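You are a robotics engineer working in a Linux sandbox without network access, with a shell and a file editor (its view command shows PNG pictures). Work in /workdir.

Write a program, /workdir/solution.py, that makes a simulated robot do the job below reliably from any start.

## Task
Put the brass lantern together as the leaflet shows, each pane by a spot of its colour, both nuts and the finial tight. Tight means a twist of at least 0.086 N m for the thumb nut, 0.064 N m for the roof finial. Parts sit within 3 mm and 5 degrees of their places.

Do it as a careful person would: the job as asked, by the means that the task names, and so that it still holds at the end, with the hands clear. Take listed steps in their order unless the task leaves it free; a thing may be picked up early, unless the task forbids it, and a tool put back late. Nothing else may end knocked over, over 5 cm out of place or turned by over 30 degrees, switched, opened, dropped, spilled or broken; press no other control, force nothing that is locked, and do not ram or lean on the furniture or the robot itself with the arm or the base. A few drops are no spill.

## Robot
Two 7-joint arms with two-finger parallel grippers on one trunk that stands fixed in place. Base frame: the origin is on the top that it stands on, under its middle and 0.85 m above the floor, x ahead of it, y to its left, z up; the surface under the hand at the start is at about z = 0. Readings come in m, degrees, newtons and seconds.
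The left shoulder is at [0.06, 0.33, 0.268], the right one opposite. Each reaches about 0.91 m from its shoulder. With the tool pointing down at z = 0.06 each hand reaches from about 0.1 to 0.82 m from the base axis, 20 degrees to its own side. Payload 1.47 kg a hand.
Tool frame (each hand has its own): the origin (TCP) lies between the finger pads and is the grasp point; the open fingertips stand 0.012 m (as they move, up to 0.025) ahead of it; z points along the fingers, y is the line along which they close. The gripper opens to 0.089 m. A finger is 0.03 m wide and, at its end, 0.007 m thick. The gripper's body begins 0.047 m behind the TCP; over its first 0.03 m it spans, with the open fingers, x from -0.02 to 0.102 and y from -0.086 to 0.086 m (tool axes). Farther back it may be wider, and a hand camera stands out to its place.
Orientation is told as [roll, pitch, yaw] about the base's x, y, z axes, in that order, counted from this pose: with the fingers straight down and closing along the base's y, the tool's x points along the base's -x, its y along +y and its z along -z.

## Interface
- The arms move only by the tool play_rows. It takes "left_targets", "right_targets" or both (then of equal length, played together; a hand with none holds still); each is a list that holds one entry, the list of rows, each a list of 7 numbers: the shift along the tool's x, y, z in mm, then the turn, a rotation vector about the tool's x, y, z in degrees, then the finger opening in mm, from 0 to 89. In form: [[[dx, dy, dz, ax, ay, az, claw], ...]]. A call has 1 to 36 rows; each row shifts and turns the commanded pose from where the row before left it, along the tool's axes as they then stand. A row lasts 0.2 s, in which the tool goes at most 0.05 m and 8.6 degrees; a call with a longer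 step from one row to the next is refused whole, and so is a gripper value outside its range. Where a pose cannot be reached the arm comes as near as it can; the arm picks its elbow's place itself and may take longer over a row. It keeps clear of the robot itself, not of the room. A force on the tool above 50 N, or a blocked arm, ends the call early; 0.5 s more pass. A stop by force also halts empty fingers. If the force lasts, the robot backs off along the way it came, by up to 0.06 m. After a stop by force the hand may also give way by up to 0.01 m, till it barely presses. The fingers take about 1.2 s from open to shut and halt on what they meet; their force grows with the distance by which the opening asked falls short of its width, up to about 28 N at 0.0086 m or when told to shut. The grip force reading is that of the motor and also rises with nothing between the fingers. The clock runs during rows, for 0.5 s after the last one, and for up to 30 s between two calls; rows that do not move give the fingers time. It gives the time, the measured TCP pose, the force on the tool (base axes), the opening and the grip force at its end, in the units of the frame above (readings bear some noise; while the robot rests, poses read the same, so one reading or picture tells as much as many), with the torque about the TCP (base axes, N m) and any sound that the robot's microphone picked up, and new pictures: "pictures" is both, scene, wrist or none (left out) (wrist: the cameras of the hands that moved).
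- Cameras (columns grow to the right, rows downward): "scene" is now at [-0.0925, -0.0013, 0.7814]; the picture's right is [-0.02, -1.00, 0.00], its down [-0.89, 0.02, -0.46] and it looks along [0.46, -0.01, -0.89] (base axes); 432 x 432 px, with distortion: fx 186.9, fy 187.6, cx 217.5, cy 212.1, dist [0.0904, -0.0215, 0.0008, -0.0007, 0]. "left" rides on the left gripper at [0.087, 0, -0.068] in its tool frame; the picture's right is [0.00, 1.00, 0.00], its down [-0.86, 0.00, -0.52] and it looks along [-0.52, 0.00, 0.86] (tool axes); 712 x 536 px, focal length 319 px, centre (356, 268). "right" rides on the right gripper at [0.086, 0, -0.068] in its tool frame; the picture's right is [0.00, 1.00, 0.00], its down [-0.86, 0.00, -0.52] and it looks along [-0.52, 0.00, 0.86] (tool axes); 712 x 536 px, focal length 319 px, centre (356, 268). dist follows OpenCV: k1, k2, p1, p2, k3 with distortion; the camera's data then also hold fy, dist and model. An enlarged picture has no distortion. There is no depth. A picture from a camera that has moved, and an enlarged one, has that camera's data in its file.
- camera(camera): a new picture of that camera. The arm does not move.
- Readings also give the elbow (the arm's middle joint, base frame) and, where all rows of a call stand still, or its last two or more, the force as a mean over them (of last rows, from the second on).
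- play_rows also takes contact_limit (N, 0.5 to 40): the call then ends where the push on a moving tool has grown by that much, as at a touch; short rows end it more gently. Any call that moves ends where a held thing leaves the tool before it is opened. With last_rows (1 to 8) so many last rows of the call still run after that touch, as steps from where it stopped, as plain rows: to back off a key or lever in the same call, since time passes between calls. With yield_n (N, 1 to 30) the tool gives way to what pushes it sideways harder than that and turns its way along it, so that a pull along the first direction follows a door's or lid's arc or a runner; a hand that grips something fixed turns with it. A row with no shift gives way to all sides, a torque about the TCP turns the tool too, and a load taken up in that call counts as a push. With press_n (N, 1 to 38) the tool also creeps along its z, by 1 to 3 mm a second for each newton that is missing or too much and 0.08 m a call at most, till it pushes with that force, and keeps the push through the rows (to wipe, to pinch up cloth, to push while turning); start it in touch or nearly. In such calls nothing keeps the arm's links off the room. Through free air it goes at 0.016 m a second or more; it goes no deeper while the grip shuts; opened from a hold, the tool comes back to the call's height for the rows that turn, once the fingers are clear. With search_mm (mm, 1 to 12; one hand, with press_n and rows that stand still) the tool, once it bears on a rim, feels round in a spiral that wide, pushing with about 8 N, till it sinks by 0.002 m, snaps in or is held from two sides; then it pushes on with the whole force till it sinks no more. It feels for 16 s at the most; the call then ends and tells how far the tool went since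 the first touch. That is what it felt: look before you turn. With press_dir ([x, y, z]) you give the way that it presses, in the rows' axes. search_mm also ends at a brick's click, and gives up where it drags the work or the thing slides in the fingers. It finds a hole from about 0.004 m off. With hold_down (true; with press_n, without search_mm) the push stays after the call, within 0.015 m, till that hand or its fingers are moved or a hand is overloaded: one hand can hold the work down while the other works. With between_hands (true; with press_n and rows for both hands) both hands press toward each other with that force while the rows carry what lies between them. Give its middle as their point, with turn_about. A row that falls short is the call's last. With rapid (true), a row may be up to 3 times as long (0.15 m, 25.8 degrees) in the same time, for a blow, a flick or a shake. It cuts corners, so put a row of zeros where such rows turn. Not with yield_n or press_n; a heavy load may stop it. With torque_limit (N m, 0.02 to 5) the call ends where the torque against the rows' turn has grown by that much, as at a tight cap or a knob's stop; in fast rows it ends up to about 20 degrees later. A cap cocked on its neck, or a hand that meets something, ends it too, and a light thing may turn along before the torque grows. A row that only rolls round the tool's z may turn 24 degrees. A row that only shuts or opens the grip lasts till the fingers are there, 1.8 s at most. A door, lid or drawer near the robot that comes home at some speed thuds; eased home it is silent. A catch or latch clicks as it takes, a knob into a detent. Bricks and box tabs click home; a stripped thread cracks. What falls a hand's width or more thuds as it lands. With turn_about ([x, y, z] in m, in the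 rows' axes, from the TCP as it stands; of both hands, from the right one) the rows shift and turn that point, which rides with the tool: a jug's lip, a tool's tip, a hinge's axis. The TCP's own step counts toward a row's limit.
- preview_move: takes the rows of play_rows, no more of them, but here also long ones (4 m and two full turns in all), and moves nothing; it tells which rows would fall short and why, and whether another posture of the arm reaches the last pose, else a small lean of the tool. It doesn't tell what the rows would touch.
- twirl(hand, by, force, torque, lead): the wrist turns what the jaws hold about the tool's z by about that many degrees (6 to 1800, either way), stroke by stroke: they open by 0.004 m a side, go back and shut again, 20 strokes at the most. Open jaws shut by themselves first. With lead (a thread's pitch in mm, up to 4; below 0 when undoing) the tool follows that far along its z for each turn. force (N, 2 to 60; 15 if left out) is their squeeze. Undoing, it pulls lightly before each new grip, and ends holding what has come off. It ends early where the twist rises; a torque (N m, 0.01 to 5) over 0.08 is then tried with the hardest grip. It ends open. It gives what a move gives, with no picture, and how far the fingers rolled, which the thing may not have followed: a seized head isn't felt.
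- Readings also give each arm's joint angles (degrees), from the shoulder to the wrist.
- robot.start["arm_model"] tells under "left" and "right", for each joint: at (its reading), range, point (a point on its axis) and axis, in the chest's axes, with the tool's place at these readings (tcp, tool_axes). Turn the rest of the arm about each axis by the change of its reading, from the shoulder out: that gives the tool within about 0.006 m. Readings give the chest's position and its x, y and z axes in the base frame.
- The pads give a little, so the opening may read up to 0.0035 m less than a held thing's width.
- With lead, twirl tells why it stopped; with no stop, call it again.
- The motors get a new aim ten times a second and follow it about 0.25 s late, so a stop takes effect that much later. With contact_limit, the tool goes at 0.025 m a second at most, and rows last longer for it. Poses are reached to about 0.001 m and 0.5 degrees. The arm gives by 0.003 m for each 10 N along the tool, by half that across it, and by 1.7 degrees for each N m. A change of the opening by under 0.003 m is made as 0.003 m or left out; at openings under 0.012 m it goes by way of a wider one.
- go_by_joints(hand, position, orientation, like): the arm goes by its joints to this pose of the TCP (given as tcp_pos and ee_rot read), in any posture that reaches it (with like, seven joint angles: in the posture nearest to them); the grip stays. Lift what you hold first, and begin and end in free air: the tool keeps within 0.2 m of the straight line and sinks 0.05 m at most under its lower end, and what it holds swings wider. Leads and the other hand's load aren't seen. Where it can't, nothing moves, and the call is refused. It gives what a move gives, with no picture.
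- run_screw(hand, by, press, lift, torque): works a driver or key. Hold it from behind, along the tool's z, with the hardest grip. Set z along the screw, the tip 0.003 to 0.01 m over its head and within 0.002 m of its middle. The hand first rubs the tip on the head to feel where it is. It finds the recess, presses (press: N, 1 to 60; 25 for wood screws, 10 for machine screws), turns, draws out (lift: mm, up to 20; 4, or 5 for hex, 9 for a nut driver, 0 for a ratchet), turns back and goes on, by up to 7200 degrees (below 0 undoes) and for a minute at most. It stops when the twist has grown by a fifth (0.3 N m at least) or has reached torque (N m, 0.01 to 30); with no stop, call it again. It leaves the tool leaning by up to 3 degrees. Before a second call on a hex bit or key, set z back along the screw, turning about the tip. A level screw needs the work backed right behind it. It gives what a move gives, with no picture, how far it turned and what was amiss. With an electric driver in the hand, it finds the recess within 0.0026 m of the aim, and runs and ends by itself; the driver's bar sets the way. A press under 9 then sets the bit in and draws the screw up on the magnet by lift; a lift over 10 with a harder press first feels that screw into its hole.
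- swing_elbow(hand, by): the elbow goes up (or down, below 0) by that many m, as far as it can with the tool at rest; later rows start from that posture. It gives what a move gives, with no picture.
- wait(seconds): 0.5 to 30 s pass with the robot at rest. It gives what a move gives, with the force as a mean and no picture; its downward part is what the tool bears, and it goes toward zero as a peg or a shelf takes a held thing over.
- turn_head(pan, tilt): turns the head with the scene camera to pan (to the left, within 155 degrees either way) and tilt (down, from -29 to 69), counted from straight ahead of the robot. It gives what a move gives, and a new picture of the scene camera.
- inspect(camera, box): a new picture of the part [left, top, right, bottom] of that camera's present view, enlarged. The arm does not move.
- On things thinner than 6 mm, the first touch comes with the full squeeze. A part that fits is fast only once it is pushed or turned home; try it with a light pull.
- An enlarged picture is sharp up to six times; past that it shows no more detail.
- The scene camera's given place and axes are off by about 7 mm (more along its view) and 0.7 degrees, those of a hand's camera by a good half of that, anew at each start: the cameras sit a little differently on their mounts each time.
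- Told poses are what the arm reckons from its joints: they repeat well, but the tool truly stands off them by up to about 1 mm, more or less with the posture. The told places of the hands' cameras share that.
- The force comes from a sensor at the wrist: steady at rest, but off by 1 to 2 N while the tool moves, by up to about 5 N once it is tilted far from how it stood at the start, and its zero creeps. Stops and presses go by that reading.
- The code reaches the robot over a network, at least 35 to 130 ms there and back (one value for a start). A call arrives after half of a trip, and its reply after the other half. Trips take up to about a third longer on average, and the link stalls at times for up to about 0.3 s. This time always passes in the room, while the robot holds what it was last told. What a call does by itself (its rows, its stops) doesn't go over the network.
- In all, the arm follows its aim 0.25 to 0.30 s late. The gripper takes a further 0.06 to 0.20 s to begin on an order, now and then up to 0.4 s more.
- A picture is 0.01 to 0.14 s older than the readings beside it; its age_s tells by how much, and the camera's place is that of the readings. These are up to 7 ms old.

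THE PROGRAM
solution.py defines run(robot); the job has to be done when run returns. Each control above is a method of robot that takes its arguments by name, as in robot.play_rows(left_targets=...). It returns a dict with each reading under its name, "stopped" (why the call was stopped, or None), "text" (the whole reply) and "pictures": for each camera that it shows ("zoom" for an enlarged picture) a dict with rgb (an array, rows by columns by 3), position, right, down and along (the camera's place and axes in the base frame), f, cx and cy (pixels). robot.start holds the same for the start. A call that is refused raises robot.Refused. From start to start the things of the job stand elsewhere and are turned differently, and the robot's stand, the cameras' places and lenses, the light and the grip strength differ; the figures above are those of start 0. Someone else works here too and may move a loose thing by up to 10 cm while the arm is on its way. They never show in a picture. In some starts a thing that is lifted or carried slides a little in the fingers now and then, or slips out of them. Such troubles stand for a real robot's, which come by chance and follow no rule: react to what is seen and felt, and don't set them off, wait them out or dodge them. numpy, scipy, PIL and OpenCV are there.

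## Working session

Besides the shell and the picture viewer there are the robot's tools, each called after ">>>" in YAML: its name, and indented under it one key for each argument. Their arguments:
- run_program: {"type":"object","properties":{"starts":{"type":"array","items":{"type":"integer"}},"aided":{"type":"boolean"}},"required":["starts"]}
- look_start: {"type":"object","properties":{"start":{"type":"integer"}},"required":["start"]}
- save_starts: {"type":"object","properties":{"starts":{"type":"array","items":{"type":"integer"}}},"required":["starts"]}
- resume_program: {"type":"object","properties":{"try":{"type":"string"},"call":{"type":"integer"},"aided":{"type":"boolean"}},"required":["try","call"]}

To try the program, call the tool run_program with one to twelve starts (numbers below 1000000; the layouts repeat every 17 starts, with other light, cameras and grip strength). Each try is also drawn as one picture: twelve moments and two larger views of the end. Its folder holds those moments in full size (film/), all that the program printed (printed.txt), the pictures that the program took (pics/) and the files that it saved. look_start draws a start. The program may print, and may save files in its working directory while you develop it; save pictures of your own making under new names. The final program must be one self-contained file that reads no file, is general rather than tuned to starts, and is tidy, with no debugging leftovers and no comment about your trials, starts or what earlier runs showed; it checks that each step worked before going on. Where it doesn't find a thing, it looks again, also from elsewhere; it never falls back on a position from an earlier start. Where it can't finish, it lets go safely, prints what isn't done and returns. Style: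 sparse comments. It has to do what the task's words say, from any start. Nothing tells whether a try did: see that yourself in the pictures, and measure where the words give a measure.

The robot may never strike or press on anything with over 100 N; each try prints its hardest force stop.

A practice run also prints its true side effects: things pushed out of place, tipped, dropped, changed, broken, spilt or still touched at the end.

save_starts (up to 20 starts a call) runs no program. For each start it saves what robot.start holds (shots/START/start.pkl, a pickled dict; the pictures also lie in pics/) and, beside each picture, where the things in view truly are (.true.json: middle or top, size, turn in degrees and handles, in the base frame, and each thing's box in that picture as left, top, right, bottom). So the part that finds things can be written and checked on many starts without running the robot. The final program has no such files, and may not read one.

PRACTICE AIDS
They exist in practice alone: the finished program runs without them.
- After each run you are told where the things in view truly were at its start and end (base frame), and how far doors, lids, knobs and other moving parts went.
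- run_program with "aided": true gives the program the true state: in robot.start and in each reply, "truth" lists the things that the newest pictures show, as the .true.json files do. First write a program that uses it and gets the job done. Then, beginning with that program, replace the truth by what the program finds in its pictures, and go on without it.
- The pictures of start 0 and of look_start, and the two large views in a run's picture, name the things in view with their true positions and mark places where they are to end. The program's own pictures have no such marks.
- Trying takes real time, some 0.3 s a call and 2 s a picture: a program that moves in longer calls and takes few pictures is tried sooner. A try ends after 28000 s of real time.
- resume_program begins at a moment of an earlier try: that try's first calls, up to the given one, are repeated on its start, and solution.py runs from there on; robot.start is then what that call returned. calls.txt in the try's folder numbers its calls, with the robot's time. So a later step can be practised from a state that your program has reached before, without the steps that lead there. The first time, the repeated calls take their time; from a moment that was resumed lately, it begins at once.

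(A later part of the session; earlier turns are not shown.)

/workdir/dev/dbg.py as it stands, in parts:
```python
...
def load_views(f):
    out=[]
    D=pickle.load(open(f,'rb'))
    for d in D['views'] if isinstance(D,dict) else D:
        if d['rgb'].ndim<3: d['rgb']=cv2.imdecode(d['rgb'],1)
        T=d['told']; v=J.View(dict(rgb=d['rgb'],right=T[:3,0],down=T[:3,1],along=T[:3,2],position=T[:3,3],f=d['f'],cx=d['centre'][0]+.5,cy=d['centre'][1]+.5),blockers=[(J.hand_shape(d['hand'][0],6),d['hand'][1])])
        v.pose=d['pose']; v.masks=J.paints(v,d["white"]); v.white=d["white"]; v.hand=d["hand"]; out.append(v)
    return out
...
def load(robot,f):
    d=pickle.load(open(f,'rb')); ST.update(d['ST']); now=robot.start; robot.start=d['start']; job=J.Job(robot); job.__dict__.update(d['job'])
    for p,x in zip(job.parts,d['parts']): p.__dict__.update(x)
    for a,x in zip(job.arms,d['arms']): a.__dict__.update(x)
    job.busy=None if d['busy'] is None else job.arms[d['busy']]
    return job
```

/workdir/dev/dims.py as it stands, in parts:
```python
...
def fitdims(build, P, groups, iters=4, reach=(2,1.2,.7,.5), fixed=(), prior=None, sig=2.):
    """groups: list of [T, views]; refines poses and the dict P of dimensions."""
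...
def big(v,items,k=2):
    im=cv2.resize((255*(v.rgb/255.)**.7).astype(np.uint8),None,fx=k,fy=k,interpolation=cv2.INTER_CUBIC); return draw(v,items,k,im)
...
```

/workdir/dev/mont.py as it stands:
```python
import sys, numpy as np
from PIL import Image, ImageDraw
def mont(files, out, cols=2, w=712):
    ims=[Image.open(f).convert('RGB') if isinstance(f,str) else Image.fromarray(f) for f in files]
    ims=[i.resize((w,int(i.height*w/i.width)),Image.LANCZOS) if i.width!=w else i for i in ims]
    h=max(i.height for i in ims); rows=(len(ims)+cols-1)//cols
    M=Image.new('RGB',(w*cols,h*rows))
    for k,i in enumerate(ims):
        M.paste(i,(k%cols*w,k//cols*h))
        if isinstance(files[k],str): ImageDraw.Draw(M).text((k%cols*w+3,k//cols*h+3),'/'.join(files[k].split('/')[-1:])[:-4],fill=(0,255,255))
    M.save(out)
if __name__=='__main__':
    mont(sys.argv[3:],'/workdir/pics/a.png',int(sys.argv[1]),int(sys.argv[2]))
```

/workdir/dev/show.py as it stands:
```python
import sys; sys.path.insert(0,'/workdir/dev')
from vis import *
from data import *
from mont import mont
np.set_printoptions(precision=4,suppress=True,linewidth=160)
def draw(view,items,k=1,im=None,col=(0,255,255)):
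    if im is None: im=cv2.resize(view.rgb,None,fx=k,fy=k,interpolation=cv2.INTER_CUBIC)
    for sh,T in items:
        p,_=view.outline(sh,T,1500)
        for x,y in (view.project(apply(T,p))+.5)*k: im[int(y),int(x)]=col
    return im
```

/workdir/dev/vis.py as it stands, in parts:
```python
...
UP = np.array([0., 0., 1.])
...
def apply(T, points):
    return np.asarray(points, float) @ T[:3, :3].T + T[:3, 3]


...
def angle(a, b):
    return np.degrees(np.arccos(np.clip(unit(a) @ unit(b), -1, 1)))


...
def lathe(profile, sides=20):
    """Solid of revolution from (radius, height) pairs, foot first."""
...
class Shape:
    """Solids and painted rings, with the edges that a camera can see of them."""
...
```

```bash
cd /workdir/dev
cat > t_nut.py <<'E'
from dbg import *
from dims import fitdims, big, ld
from vis import *
from mont import mont
R='/workdir/runs/026_start0/'
def grp(ns):
    vs=[load_views(R+'o%03d.pkl'%n)[0] for n in ns]; return [pickle.load(open(R+'o%03d.pkl'%ns[-1],'rb'))['T'],vs]
def fin(P): return Shape(lathe([(3.3, 4), (3.3, 0), (P['r0'], 0), (P['r0'], P['h0'])],24),lathe([(P['r0'], P['h0']), (P['r'], P['h1']), (P['r'], P['h2']), (P['r3'], P['h3'])],24), lathe([(P['r3'], P['h3']), (P['rt'], P['H'])],24))
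P=dict(r0=9,h0=12,r=14.45,h1=17,h2=28,r3=5.8,h3=35,rt=1.8,H=44)
G=[grp([n]) for n in (87,88,89,90,91,92)]
for _ in range(2): sh=fitdims(fin,P,G,fixed=('r',))
for g in G: print(apply(g[0],[0,0,.022]),angle(g[0][:3,2],UP), apply(g[0],sh.points)[:,2].min())
mont([big(v,[(sh,g[0])],1) for g in G for v in g[1]],'/workdir/pics/a.png',3,640)
E
python t_nut.py
```

```text
{'r0': 9.03, 'h0': 12.25, 'r': 14.45, 'h1': 17.19, 'h2': 28.4, 'r3': 5.67, 'h3': 35.32, 'rt': 2.02, 'H': 44.64} [0.71 0.72 0.66 0.56 0.64 0.44]
{'r0': 9.02, 'h0': 12.26, 'r': 14.45, 'h1': 17.21, 'h2': 28.41, 'r3': 5.63, 'h3': 35.39, 'rt': 2.02, 'H': 44.66} [0.71 0.72 0.66 0.56 0.64 0.44]
[ 0.1425 -0.2412  0.0114] 90.27183571805763 -0.0030277690199077903
[ 0.1418 -0.2394  0.0122] 89.68497068845762 -0.0022042618452385275
[ 0.1436 -0.2392  0.0147] 89.74355350394976 0.00021956265197706562
[ 0.3205 -0.2986  0.0651] 5.636639794257607 0.042336074190150154
[ 0.3218 -0.2948  0.0334] 0.45685915272439814 0.011323949204072929
[0.2881 0.0142 0.2229] 0.310334243169779 0.20081945112063146
```

View /workdir/pics/a.png

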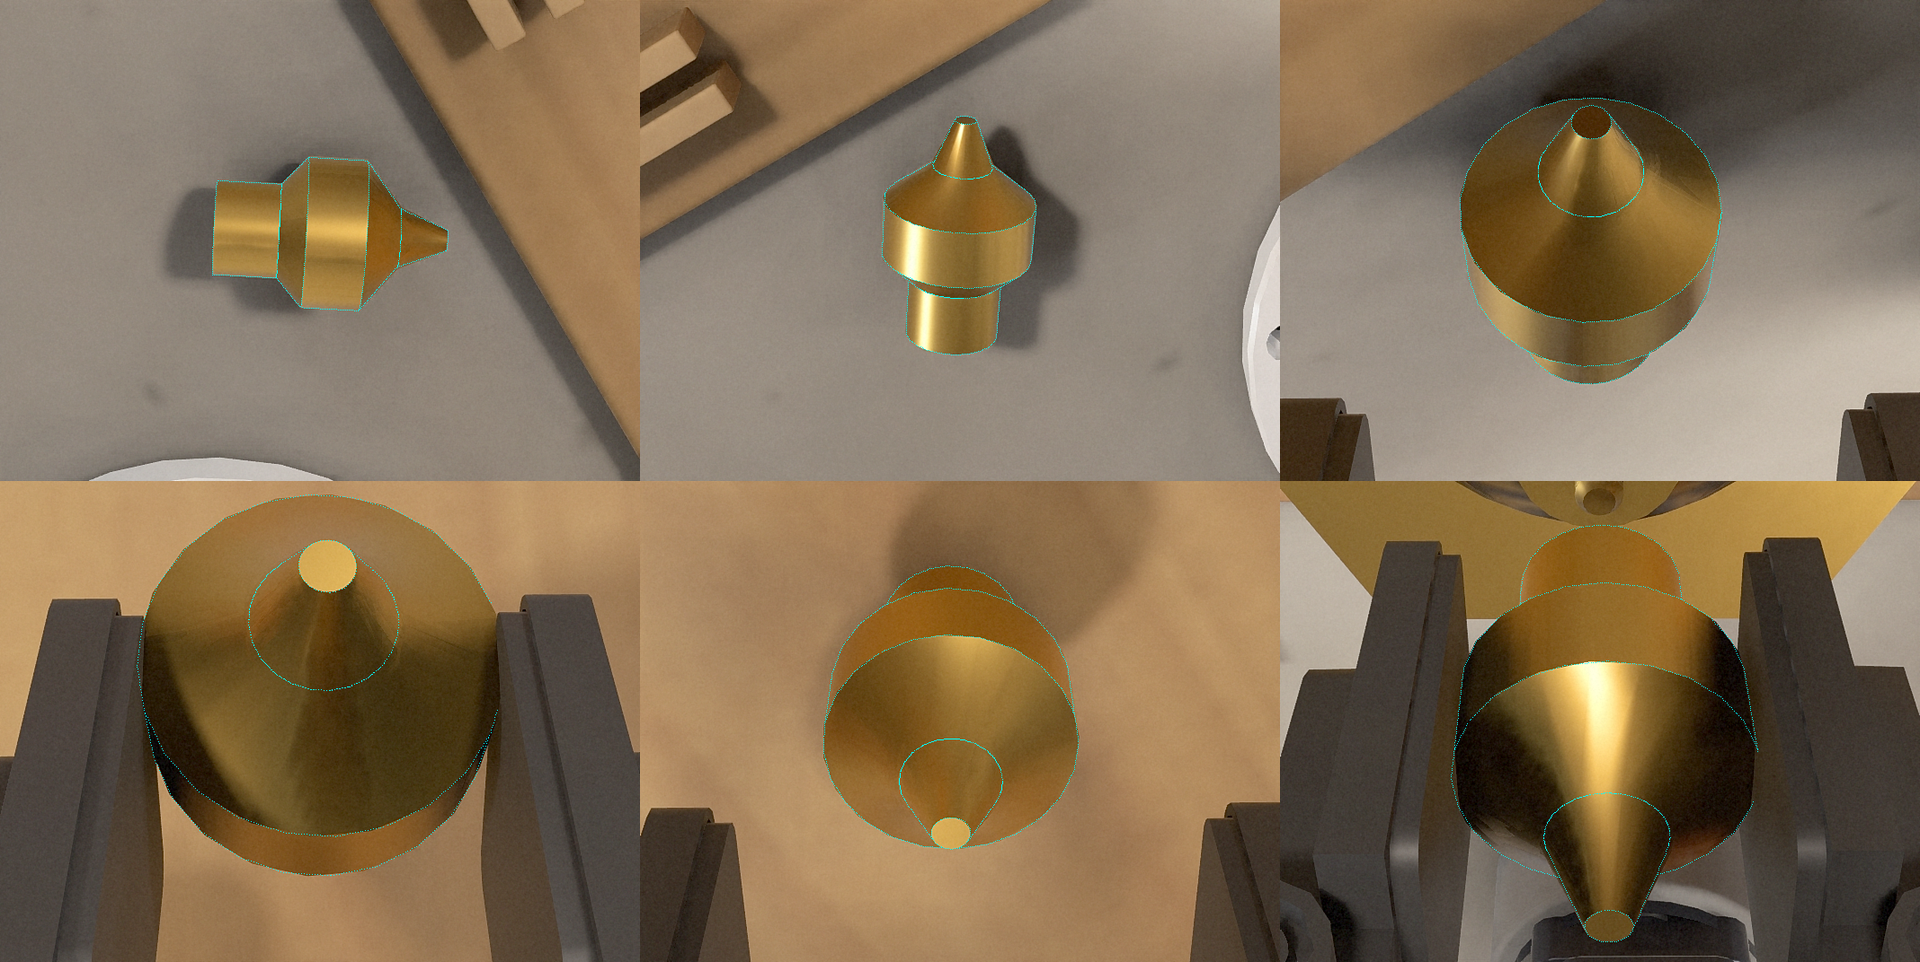

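```bash
cd /workdir; ls; ls dev; wc -l dev/*.py
```

```text
dev
pics
runs
shots
solution.py
start0
__pycache__
arm.py
cal008.pkl
data.py
dbg.py
dims.py
find.py
job.py
kin0.py
lib0.py
mkstates.py
mont.py
old
parts.py
plan.py
res.sh
show.py
states
t_c.py
t_c2.py
t_dbg.py
t_find.py
t_m2.py
t_mask.py
t_nut.py
t_nut2.py
t_pane.py
t_pane2.py
t_pane3.py
t_plan.py
t_why.py
tf.sh
vis.py
   160 dev/arm.py
     8 dev/data.py
    67 dev/dbg.py
    61 dev/dims.py
   242 dev/find.py
   574 dev/job.py
    28 dev/kin0.py
    60 dev/lib0.py
    15 dev/mkstates.py
    13 dev/mont.py
    96 dev/parts.py
   201 dev/plan.py
    11 dev/show.py
    11 dev/t_c.py
    12 dev/t_c2.py
    25 dev/t_dbg.py
    42 dev/t_find.py
    12 dev/t_m2.py
     9 dev/t_mask.py
    13 dev/t_nut.py
    11 dev/t_nut2.py
    22 dev/t_pane.py
    14 dev/t_pane2.py
    18 dev/t_pane3.py
    24 dev/t_plan.py
    19 dev/t_why.py
   304 dev/vis.py
  2072 total
```

```bash
cd /workdir/dev; cat vis.py parts.py
```

```text
import functools
import itertools

import cv2
import numpy as np
from scipy.linalg import block_diag
from scipy.optimize import least_squares
from scipy.spatial import cKDTree
from scipy.spatial.transform import Rotation

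MM = 1e-3
UP = np.array([0., 0., 1.])
DOWN = np.diag([-1., 1., -1.])


# ---------------------------------------------------------------- geometry

def unit(v):
    v = np.asarray(v, float)
    return v / (np.linalg.norm(v, axis=-1, keepdims=True) + 1e-12)


def turn(axis, degrees):
    return Rotation.from_rotvec(unit(axis) * np.radians(degrees)).as_matrix()


def frame(R=np.eye(3), p=(0, 0, 0)):
    T = np.eye(4)
    T[:3, :3], T[:3, 3] = R, p
    return T


def shift(x=0., y=0., z=0.):
    return frame(p=(x, y, z))


def spin(degrees):
    return frame(turn(UP, degrees))


def inv(T):
    return frame(T[:3, :3].T, -T[:3, :3].T @ T[:3, 3])


def apply(T, points):
    return np.asarray(points, float) @ T[:3, :3].T + T[:3, 3]


def twist(v):
    return frame(Rotation.from_rotvec(v[3:]).as_matrix(), v[:3])


def untwist(T):
    return np.r_[T[:3, 3], Rotation.from_matrix(T[:3, :3]).as_rotvec()]


def heading(v):
    return np.degrees(np.arctan2(v[1], v[0]))


def bearing(degrees):
    return turn(UP, degrees)[:, 0]


def wrap(degrees):
    return (degrees + 180) % 360 - 180


def angle(a, b):
    return np.degrees(np.arccos(np.clip(unit(a) @ unit(b), -1, 1)))


def apart(A, B):
    """Distance and angle between two poses."""
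    step = untwist(inv(A) @ B)
    return np.linalg.norm(step[:3]), np.degrees(np.linalg.norm(step[3:]))


def near(A, B, distance, degrees=180):
    off, turned = apart(A, B)
    return off < distance and turned <= degrees


def align(a, b):
    """The shortest rotation that takes direction a to direction b."""
    axis = np.cross(a, b)
    return turn(axis if np.linalg.norm(axis) > 1e-9 else np.cross(a, [.8, .6, 0]), angle(a, b))


def tool_axes(yaw, pitch=0., roll=0.):
    return Rotation.from_euler('xyz', [roll, pitch, yaw], degrees=True).as_matrix() @ DOWN


def spread(mm, degrees):
    """Standard deviations of a pose along and about its own axes."""
    return np.r_[np.broadcast_to(mm, 3) * MM, np.radians(np.broadcast_to(degrees, 3))]


# ---------------------------------------------------------------- shapes (mm)

def lathe(profile, sides=20):
    """Solid of revolution from (radius, height) pairs, foot first."""
    a = np.arange(sides) * 2 * np.pi / sides
    points = np.array([(r * np.cos(t), r * np.sin(t), z) for r, z in profile for t in a])
    faces = [list(range(sides))[::-1], list(range(len(points) - sides, len(points)))]
    for k, i in itertools.product(range(0, len(points) - sides, sides), range(sides)):
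        j = (i + 1) % sides
        faces.append([k + i, k + j, k + sides + j, k + sides + i])
    return points * MM, faces


def box(x, y, z):
    points = [(x[i], y[j], h) for h in z for i, j in ((0, 0), (1, 0), (1, 1), (0, 1))]
    return np.array(points) * MM, lathe([(1, 0), (1, 1)], 4)[1]


def circle(radius, z, sides=20):
    return lathe([(radius, z)], sides)[0], []


def placed(solid, T):
    return apply(T, solid[0]), solid[1]


class Shape:
    """Solids and painted rings, with the edges that a camera can see of them."""

    def __init__(self, *solids):
        self.solids = solids
        ends, normals, triangles = [], [], []
        for points, faces in solids:
            if not faces:
                ends += list(zip(points, np.roll(points, 1, 0)))
                normals += [(UP, -UP)] * len(points)
            beside = {}
            for face in faces:
                corners = points[face]
                normal = unit(np.cross(corners - corners[0], np.roll(corners, -1, 0) - corners[0]).sum(0) * 1e6)
                triangles += [corners[[0, i, i + 1]] for i in range(1, len(face) - 1)]
                for pair in zip(face, face[1:] + face[:1]):
                    beside.setdefault(tuple(sorted(pair)), []).append(normal)
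            ends += [points[list(pair)] for pair in beside]
            normals += list(beside.values())
        self.ends, self.normals, self.triangles = np.array(ends), np.array(normals), np.array(triangles)
        self.crease = (self.normals[:, 0] * self.normals[:, 1]).sum(1) < .8
        self.points = np.vstack([points for points, _ in solids])
        a, b, c = self.triangles.transpose(1, 0, 2)
        area = np.linalg.norm(np.cross(b - a, c - a), axis=1)
        random = np.random.default_rng(0)
        count = int(area.sum() / (2 * MM) ** 2) + 1
        cloud = np.einsum('ij,ijk->ik', random.dirichlet(np.ones(3), count),
                          self.triangles[random.choice(len(area), count, p=area / area.sum())])
        cloud = np.vstack([self.points, cloud])
        self.cloud = cloud[np.unique((cloud / (4 * MM)).round(), axis=0, return_index=True)[1]]


def hidden(eye, points, triangles):
    a, b, c = (triangles - eye).transpose(1, 0, 2)
    volume = (a * np.cross(b, c)).sum(1)
    front = volume < -1e-14
    a, b, c, volume = a[front], b[front], c[front], volume[front, None]
    rays = (points - eye).astype(np.float32)
    u, v, w = (rays @ (np.cross(p, q) / volume).T.astype(np.float32) for p, q in ((b, c), (c, a), (a, b)))
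    beyond = 1 + .5 * MM / np.linalg.norm(rays, axis=1, keepdims=True)
    return ((np.minimum(np.minimum(u, v), w) >= 0) & (u + v + w > beyond)).any(1)


# ---------------------------------------------------------------- pictures

def camera_pose(picture):
    axes = np.transpose([picture['right'], picture['down'], picture['along']])
    return frame(Rotation.from_matrix(axes).as_matrix(), picture['position'])


class View:
    """A picture with its camera pose and the (shape, pose) pairs that block its sight."""

    def __init__(self, picture, mount=np.eye(4), blockers=()):
        self.told = camera_pose(picture)
        self.pose = self.told @ mount
        self.f, self.centre = picture['f'], np.array([picture['cx'], picture['cy']]) - .5
        self.rgb = np.asarray(picture['rgb'])
        self.size = np.array(self.rgb.shape[1::-1])
        self.blockers = blockers
        smooth = cv2.GaussianBlur(self.rgb.astype(np.float32), (0, 0), 1.)
        light = cv2.GaussianBlur(smooth, (0, 0), 2.5) + 25
        dx, dy = (cv2.Scharr(smooth, -1, *d) / (32 * light) for d in ((1, 0), (0, 1)))
        dx, dy = (np.dstack([g.mean(2), g[..., 0] - g[..., 1], 1.5 * (g[..., 1] - g[..., 2])]) for g in (dx, dy))
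        self.tensor = np.dstack([(dx * dx).sum(2), (dx * dy).sum(2), (dy * dy).sum(2)])
        self.noise = max(2.5 * np.sqrt(np.median(self.tensor[..., 0] + self.tensor[..., 2])), .012)

    @property
    def eye(self):
        return self.pose[:3, 3]

    def project(self, points):
        p = apply(inv(self.pose), points)
        return p[..., :2] / np.maximum(p[..., 2:], MM) * self.f + self.centre

    def ground(self, pixels, z):
        p = (np.asarray(pixels, float) - self.centre) / self.f
        rays = np.concatenate([p, np.ones_like(p[..., :1])], -1) @ self.pose[:3, :3].T
        return self.eye + rays * (z - self.eye[2]) / np.minimum(rays[..., 2:], -.05)

    def pixel_size(self, point):
        return max(apply(inv(self.pose), point)[2], .02) / self.f

    def shows(self, points, margin=2):
        pixels = self.project(points)
        return ((pixels > margin) & (pixels < self.size - 1 - margin)).all(-1)

    def outline(self, shape, T, count=700, others=()):
        """Points on the visible edges, and their directions, in the shape's own frame."""
        eye = apply(inv(T), self.eye)
        facing = ((eye - shape.ends[:, :1]) * shape.normals).sum(2) > 0
        ends = shape.ends[(facing[:, 0] != facing[:, 1]) | shape.crease & facing.any(1)]
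        pixels = self.project(apply(T, ends)).clip(-self.size, 2 * self.size)
        length = np.r_[0, np.cumsum(np.linalg.norm(pixels[:, 1] - pixels[:, 0], axis=1) + 1e-9)]
        step = max(length[-1] / count, 2.)
        index, part = np.divmod(np.interp(np.arange(step / 2, length[-1], step), length, np.arange(len(length))), 1)
        ends = ends[index.astype(int)]
        points = ends[:, 0] + part[:, None] * (ends[:, 1] - ends[:, 0])
        world = apply(T, points)
        keep = self.shows(world, 4)
        blockers = np.vstack([apply(P, s.triangles) for s, P in ((shape, T), *self.blockers, *others)])
        keep[keep] = ~hidden(self.eye, world[keep], blockers)
        return points[keep], unit(ends[keep, 1] - ends[keep, 0])

    def across(self, points, directions):
        pixels = self.project(points)
        along = unit(self.project(points + .1 * MM * directions) - pixels)
        return pixels, along[:, ::-1] * [1, -1]

    def strength(self, pixels, normals):
        """Contrast across edges with these normals, in units of the picture's noise."""
        at = pixels.astype(np.float32)
        xx, xy, yy = cv2.remap(self.tensor, at[..., 0], at[..., 1], cv2.INTER_LINEAR).transpose(2, 0, 1)
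        x, y = normals[..., 0], normals[..., 1]
        across = xx * x * x + 2 * xy * x * y + yy * y * y
        return np.sqrt(np.maximum(across - 3 * (xx + yy - across), 0)) / self.noise

    def edges(self, pixels, normals, reach):
        """Offsets of the picture's edges along each normal, and how clear each is."""
        steps = np.arange(-reach - 1, reach + 2.)
        g = self.strength(pixels[:, None] + steps[:, None] * normals[:, None], normals[:, None])
        left, mid, right = g[:, :-2], g[:, 1:-1], g[:, 2:]
        peak = (mid > left) & (mid >= right)
        offsets = steps[1:-1] + peak * (right - left) / (2 * (2 * mid - left - right).clip(1e-6))
        return offsets, peak * mid ** 2 / (mid ** 2 + 2)


def fit(shape, T, views, prior, reach=4 * MM, others=(), pivot=np.eye(4), level=None, count=500):
    """Pose near T at which the shape's edges meet the pictures' edges, and the share of them that do.

    `prior` is the spread of T in the frame `pivot`; `level` gives the height of the ground that the shape rests on.
    Each view may be off by a small slip of its own, most of all in depth.
    """
    R, expected, score = pivot[:3, :3].T, T, 0.
    slack = [np.block([[R, R @ np.cross(np.eye(3), pivot[:3, 3]).T], [0 * R, R]]) / prior[:, None]]
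    for view in views:
        ray = (T[:3, 3] - view.eye) * .12 * MM / np.ptp(shape.points, axis=0).mean() * 2
        slack.append(np.linalg.inv(np.linalg.cholesky((.3 * MM) ** 2 * np.eye(3) + np.outer(ray, ray))))
    slips, stiffness = np.zeros((len(views), 3)), block_diag(*slack)
    for scale in (1, .4, .15, 0):
        found = []
        for k, view in enumerate(views):
            P, pixel = shift(*slips[k]) @ T, view.pixel_size(T[:3, 3])
            points, directions = view.outline(shape, P, count, others)
            if len(points) > 10:
                fine = max(.12 * MM / pixel, .8)
                width = max(reach * scale / pixel, 2.5 * fine)
                pixels, normals = view.across(apply(P, points), directions @ T[:3, :3].T)
                found.append((k, points, pixels, normals, width, fine, *view.edges(pixels, normals, int(1.5 * width) + 1)))
        if not found:
            return T, 0.
        for narrow in (.7, .6, .5, .4, .35, .3):
            strain = np.r_[untwist(inv(expected @ pivot) @ T @ pivot) / prior,
                           np.concatenate([s @ slip for s, slip in zip(slack[1:], slips)])]
            H, g, hits = stiffness.T @ stiffness, -stiffness.T @ strain, []
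            for k, points, pixels, normals, width, fine, offsets, clear in found:
                view, sigma = views[k], max(width * narrow, fine)
                C = inv(view.pose) @ shift(*slips[k]) @ T
                p = apply(C, points)
                gap = offsets - ((p[:, :2] / p[:, 2:] * view.f + view.centre - pixels) * normals).sum(1)[:, None]
                odds = clear * np.exp(-.5 * (gap / sigma) ** 2)
                share = odds / (odds.sum(1, keepdims=True) + .15)
                d = np.c_[normals, -(normals * p[:, :2]).sum(1) / p[:, 2]] * view.f / p[:, 2:] @ C[:3, :3]
                J = np.c_[d, np.cross(points, d), np.kron(np.eye(len(views))[k], d @ T[:3, :3].T)]
                trust = min(1, 60 / len(points)) / sigma ** 2
                H += trust * (J.T * share.sum(1)) @ J
                g += trust * J.T @ (share * gap).sum(1)
                hits.append((clear * np.exp(-.5 * (gap / (1.5 * fine)) ** 2)).max(1))
            if level is not None:
                world = apply(T, shape.cloud)
                ground = level(world)
                gaps = ground - world[:, 2]
                sigma = .5 * MM + .15 * np.ptp(ground) + .2 * abs(gaps.max())
                J = np.r_[T[2, :3], np.cross(shape.cloud[gaps > gaps.max() - MM].mean(0), T[2, :3])] / sigma
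                H[:6, :6] += np.outer(J, J)
                g[:6] += J * gaps.max() / sigma
            step = np.linalg.solve(H, g)
            T, slips = T @ twist(step[:6]), slips + step[6:].reshape(-1, 3)
        score = np.concatenate(hits).mean()
    return T, score
from vis import *

# ---------------------------------------------------------------- the kit

BOARD_TOP = 12 * MM
ROD_CIRCLE, PANE_CIRCLE, SPOT_CIRCLE = 66 * MM, 57.2 * MM, 37 * MM
FLOOR, CROWN_SEAT, ROOF_SEAT, SHORT_ROD_TOP, ROD_TOP = 16 * MM, 91 * MM, 99 * MM, 104 * MM, 126 * MM
ROOF_PLATE, NECK_TOP, STUD_TOP = 14.3 * MM, 64.3 * MM, 74.6 * MM
PANE_HALF = 22 * MM
PITCH = 1.
COLOURS = ('red', 'green', 'blue')


def corner(k):
    return spin(60 * k) @ shift(ROD_CIRCLE)


def side(k):
    return spin(60 * k + 30)


def base_solids():
    solids = [lathe([(81, 0), (81, 4.8)], 6), lathe([(78.2, 4.8), (78.2, 16)], 6),
              lathe([(22, 16), (22, 21.5), (19, 21.5), (17.8, 20.3), (17.8, 16.1)], 24)]
    for k in range(6):
        tip = [(2.85, 124.4), (2, 125.6)] if k % 3 == 0 else [(2.85, 100.5), (1, 103.9)]
        solids.append(placed(lathe([(2.85, 16), *tip], 10), corner(k)))
        solids += [placed(box(x, (-22.1, 22.1), (16, 21.7)), side(k)) for x in ((49.2, 53.4), (61.4, 65.4))]
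        solids.append(placed(circle(8.85, 16), side(k) @ shift(SPOT_CIRCLE)))
    return solids


def crown_solids():
    boss = lathe([(3.9, 0), (9.5, 0), (9.5, 8), (3.9, 8), (3.9, .1)], 14)
    bars = [box(x, (-27, 27), (0, 8)) for x in ((46.5, 52.5), (61.7, 67.7))]
    return [placed(boss, corner(k)) for k in range(6)] + [placed(bar, side(k)) for k in range(6) for bar in bars]


def roof_solids():
    dome = [(38 * np.cos(t), 14.3 + 35.6 * np.sin(t)) for t in np.linspace(0, 1.28, 6)]
    return [lathe([(76.6, 0), (76.6, 11.3)], 6), lathe([(78, 11.3), (78, 14.3)], 6), lathe(dome, 24),
            lathe([(11, 48.4), (11, 64.3)]), lathe([(2.9, 64.3), (2.9, 73.4), (1.7, 74.6)], 10),
            *(placed(circle(4.1, 14.3), corner(k)) for k in (0, 3))]


def rests(elevations, step, sweep=360):
    """Orientations in which to look for a part: its axis at these elevations, turned about the vertical."""
    return [turn(UP, yaw) @ turn([1, 0, 0], 90 - up) for up in elevations for yaw in range(0, sweep, step)]


class Kind:
    """A type of part, with its sizes in mm.

    It is gripped across `width` within the `band` of heights above its foot; from above, the fingertips come down to
    the height `tip`, leaning by `tilt` degrees at most. It rights itself from a tilt of `lean` degrees and looks the same every `symmetry` degrees.
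    """

    def __init__(self, name, solids, orientations, width=0, band=(0, 0), tip=0, tilt=0, lean=0, symmetry=0,
                 reversible=False, paint='brass'):
        self.name, self.shape, self.orientations, self.paint = name, Shape(*solids), orientations, paint
        self.width, self.band, self.tip, self.lean = width * MM, np.array(band) * MM, tip * MM, lean
        self.tilt, self.symmetry, self.reversible = tilt, symmetry, reversible
        self.height = self.shape.points[:, 2].max()
        self.radius = np.linalg.norm(self.shape.points[:, :2], axis=1).max()
        self.middle, self.large = np.array([0, 0, self.height / 2]), self.radius > .05


ANY_WAY = [[np.eye(3)] + rests([55], 45) + rests([0], 15) + rests([25, -25], 30)]
LEVEL = [rests([90], 6, 60)]
BASE = Kind('base', base_solids(), LEVEL, 5.7, tip=96, symmetry=180)
ROOF = Kind('roof', roof_solids(), LEVEL, 22, tip=51, symmetry=180)
CROWN = Kind('crown', crown_solids(), LEVEL, 21.2, symmetry=60, reversible=True)
CUP = Kind('cup', [lathe([(17, 0), (17, 24), (13.3, 24), (11.75, 22.4), (11.75, 3.5)], 24)], ANY_WAY,
           34, (0, 24), 10, tilt=16, lean=15)
CANDLE = Kind('candle', [lathe([(11, 0), (11, 50)], 24), lathe([(.6, 50), (.6, 57)], 6)], ANY_WAY,
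              22, (0, 50), 28, tilt=25, lean=3, paint='wax')
COLUMN = Kind('column', [lathe([(3.6, 8), (3.6, 1), (4.5, 0), (7.45, 0), (7.45, 5.5), (6.3, 8.6), (6.3, 29.5),
                                (7.5, 37.5), (6.3, 45.5), (6.3, 66.4), (7.45, 69.5), (7.45, 75), (4.5, 75),
                                (3.6, 74), (3.6, 67)], 16)],
              [[np.eye(3)], rests([0], 10, 180) + rests([20], 15)], 15, (33, 75), 54, tilt=25, reversible=True)
NUT = Kind('nut', [lathe([(3, 4), (3, 0), (10.35, 0), (10.35, 16), (6.5, 21), (1.95, 26)], 24)], ANY_WAY,
           20.6, (0, 16), 6, lean=22)
FINIAL = Kind('finial', [lathe([(3.3, 4), (3.3, 0), (8.8, 0), (8.8, 12)]),
                         lathe([(8.8, 12), (14.2, 17), (14.2, 28), (5.8, 35)]), lathe([(5.8, 35), (1.8, 44)])],
              ANY_WAY, 28, (17, 28), 12, lean=6)
PANES = {colour: Kind(colour + ' pane', [box((-22, 22), (-2, 2), (0, 93))],
                      [rests([90], 10, 180), rests([0], 10, 180) + rests([60, 25], 15)],
                      4, (0, 93), 82, tilt=25, symmetry=180, reversible=True, paint=colour) for colour in COLOURS}
SMALL = [*PANES.values(), COLUMN, CUP, FINIAL, NUT, CANDLE]
TORQUES = {NUT: .15, FINIAL: .12}
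KIT = [BASE, ROOF, CROWN, *SMALL, *PANES.values(), *[COLUMN] * 5, NUT]
ROD_TIPS = Shape(*(placed(lathe([(2.85, 107), (2.85, 124.4), (2, 125.6)], 10), corner(k)) for k in (0, 3)))
ROOF_HOLES = Shape(*(placed(lathe([(4.1, 14.3), (4.1, 14.4)]), corner(k)) for k in (0, 3)))
STUD = Shape(lathe([(2.85, -10), (2.85, -1.3), (2, 0)], 16))
RACK = Shape(box((-26, 26), (-8, 8), (0, 14)))
RAILS = Shape(*(box((x - 5, x + 5), (-78, 78), (-8, 0)) for x in (-27, 27)))
```

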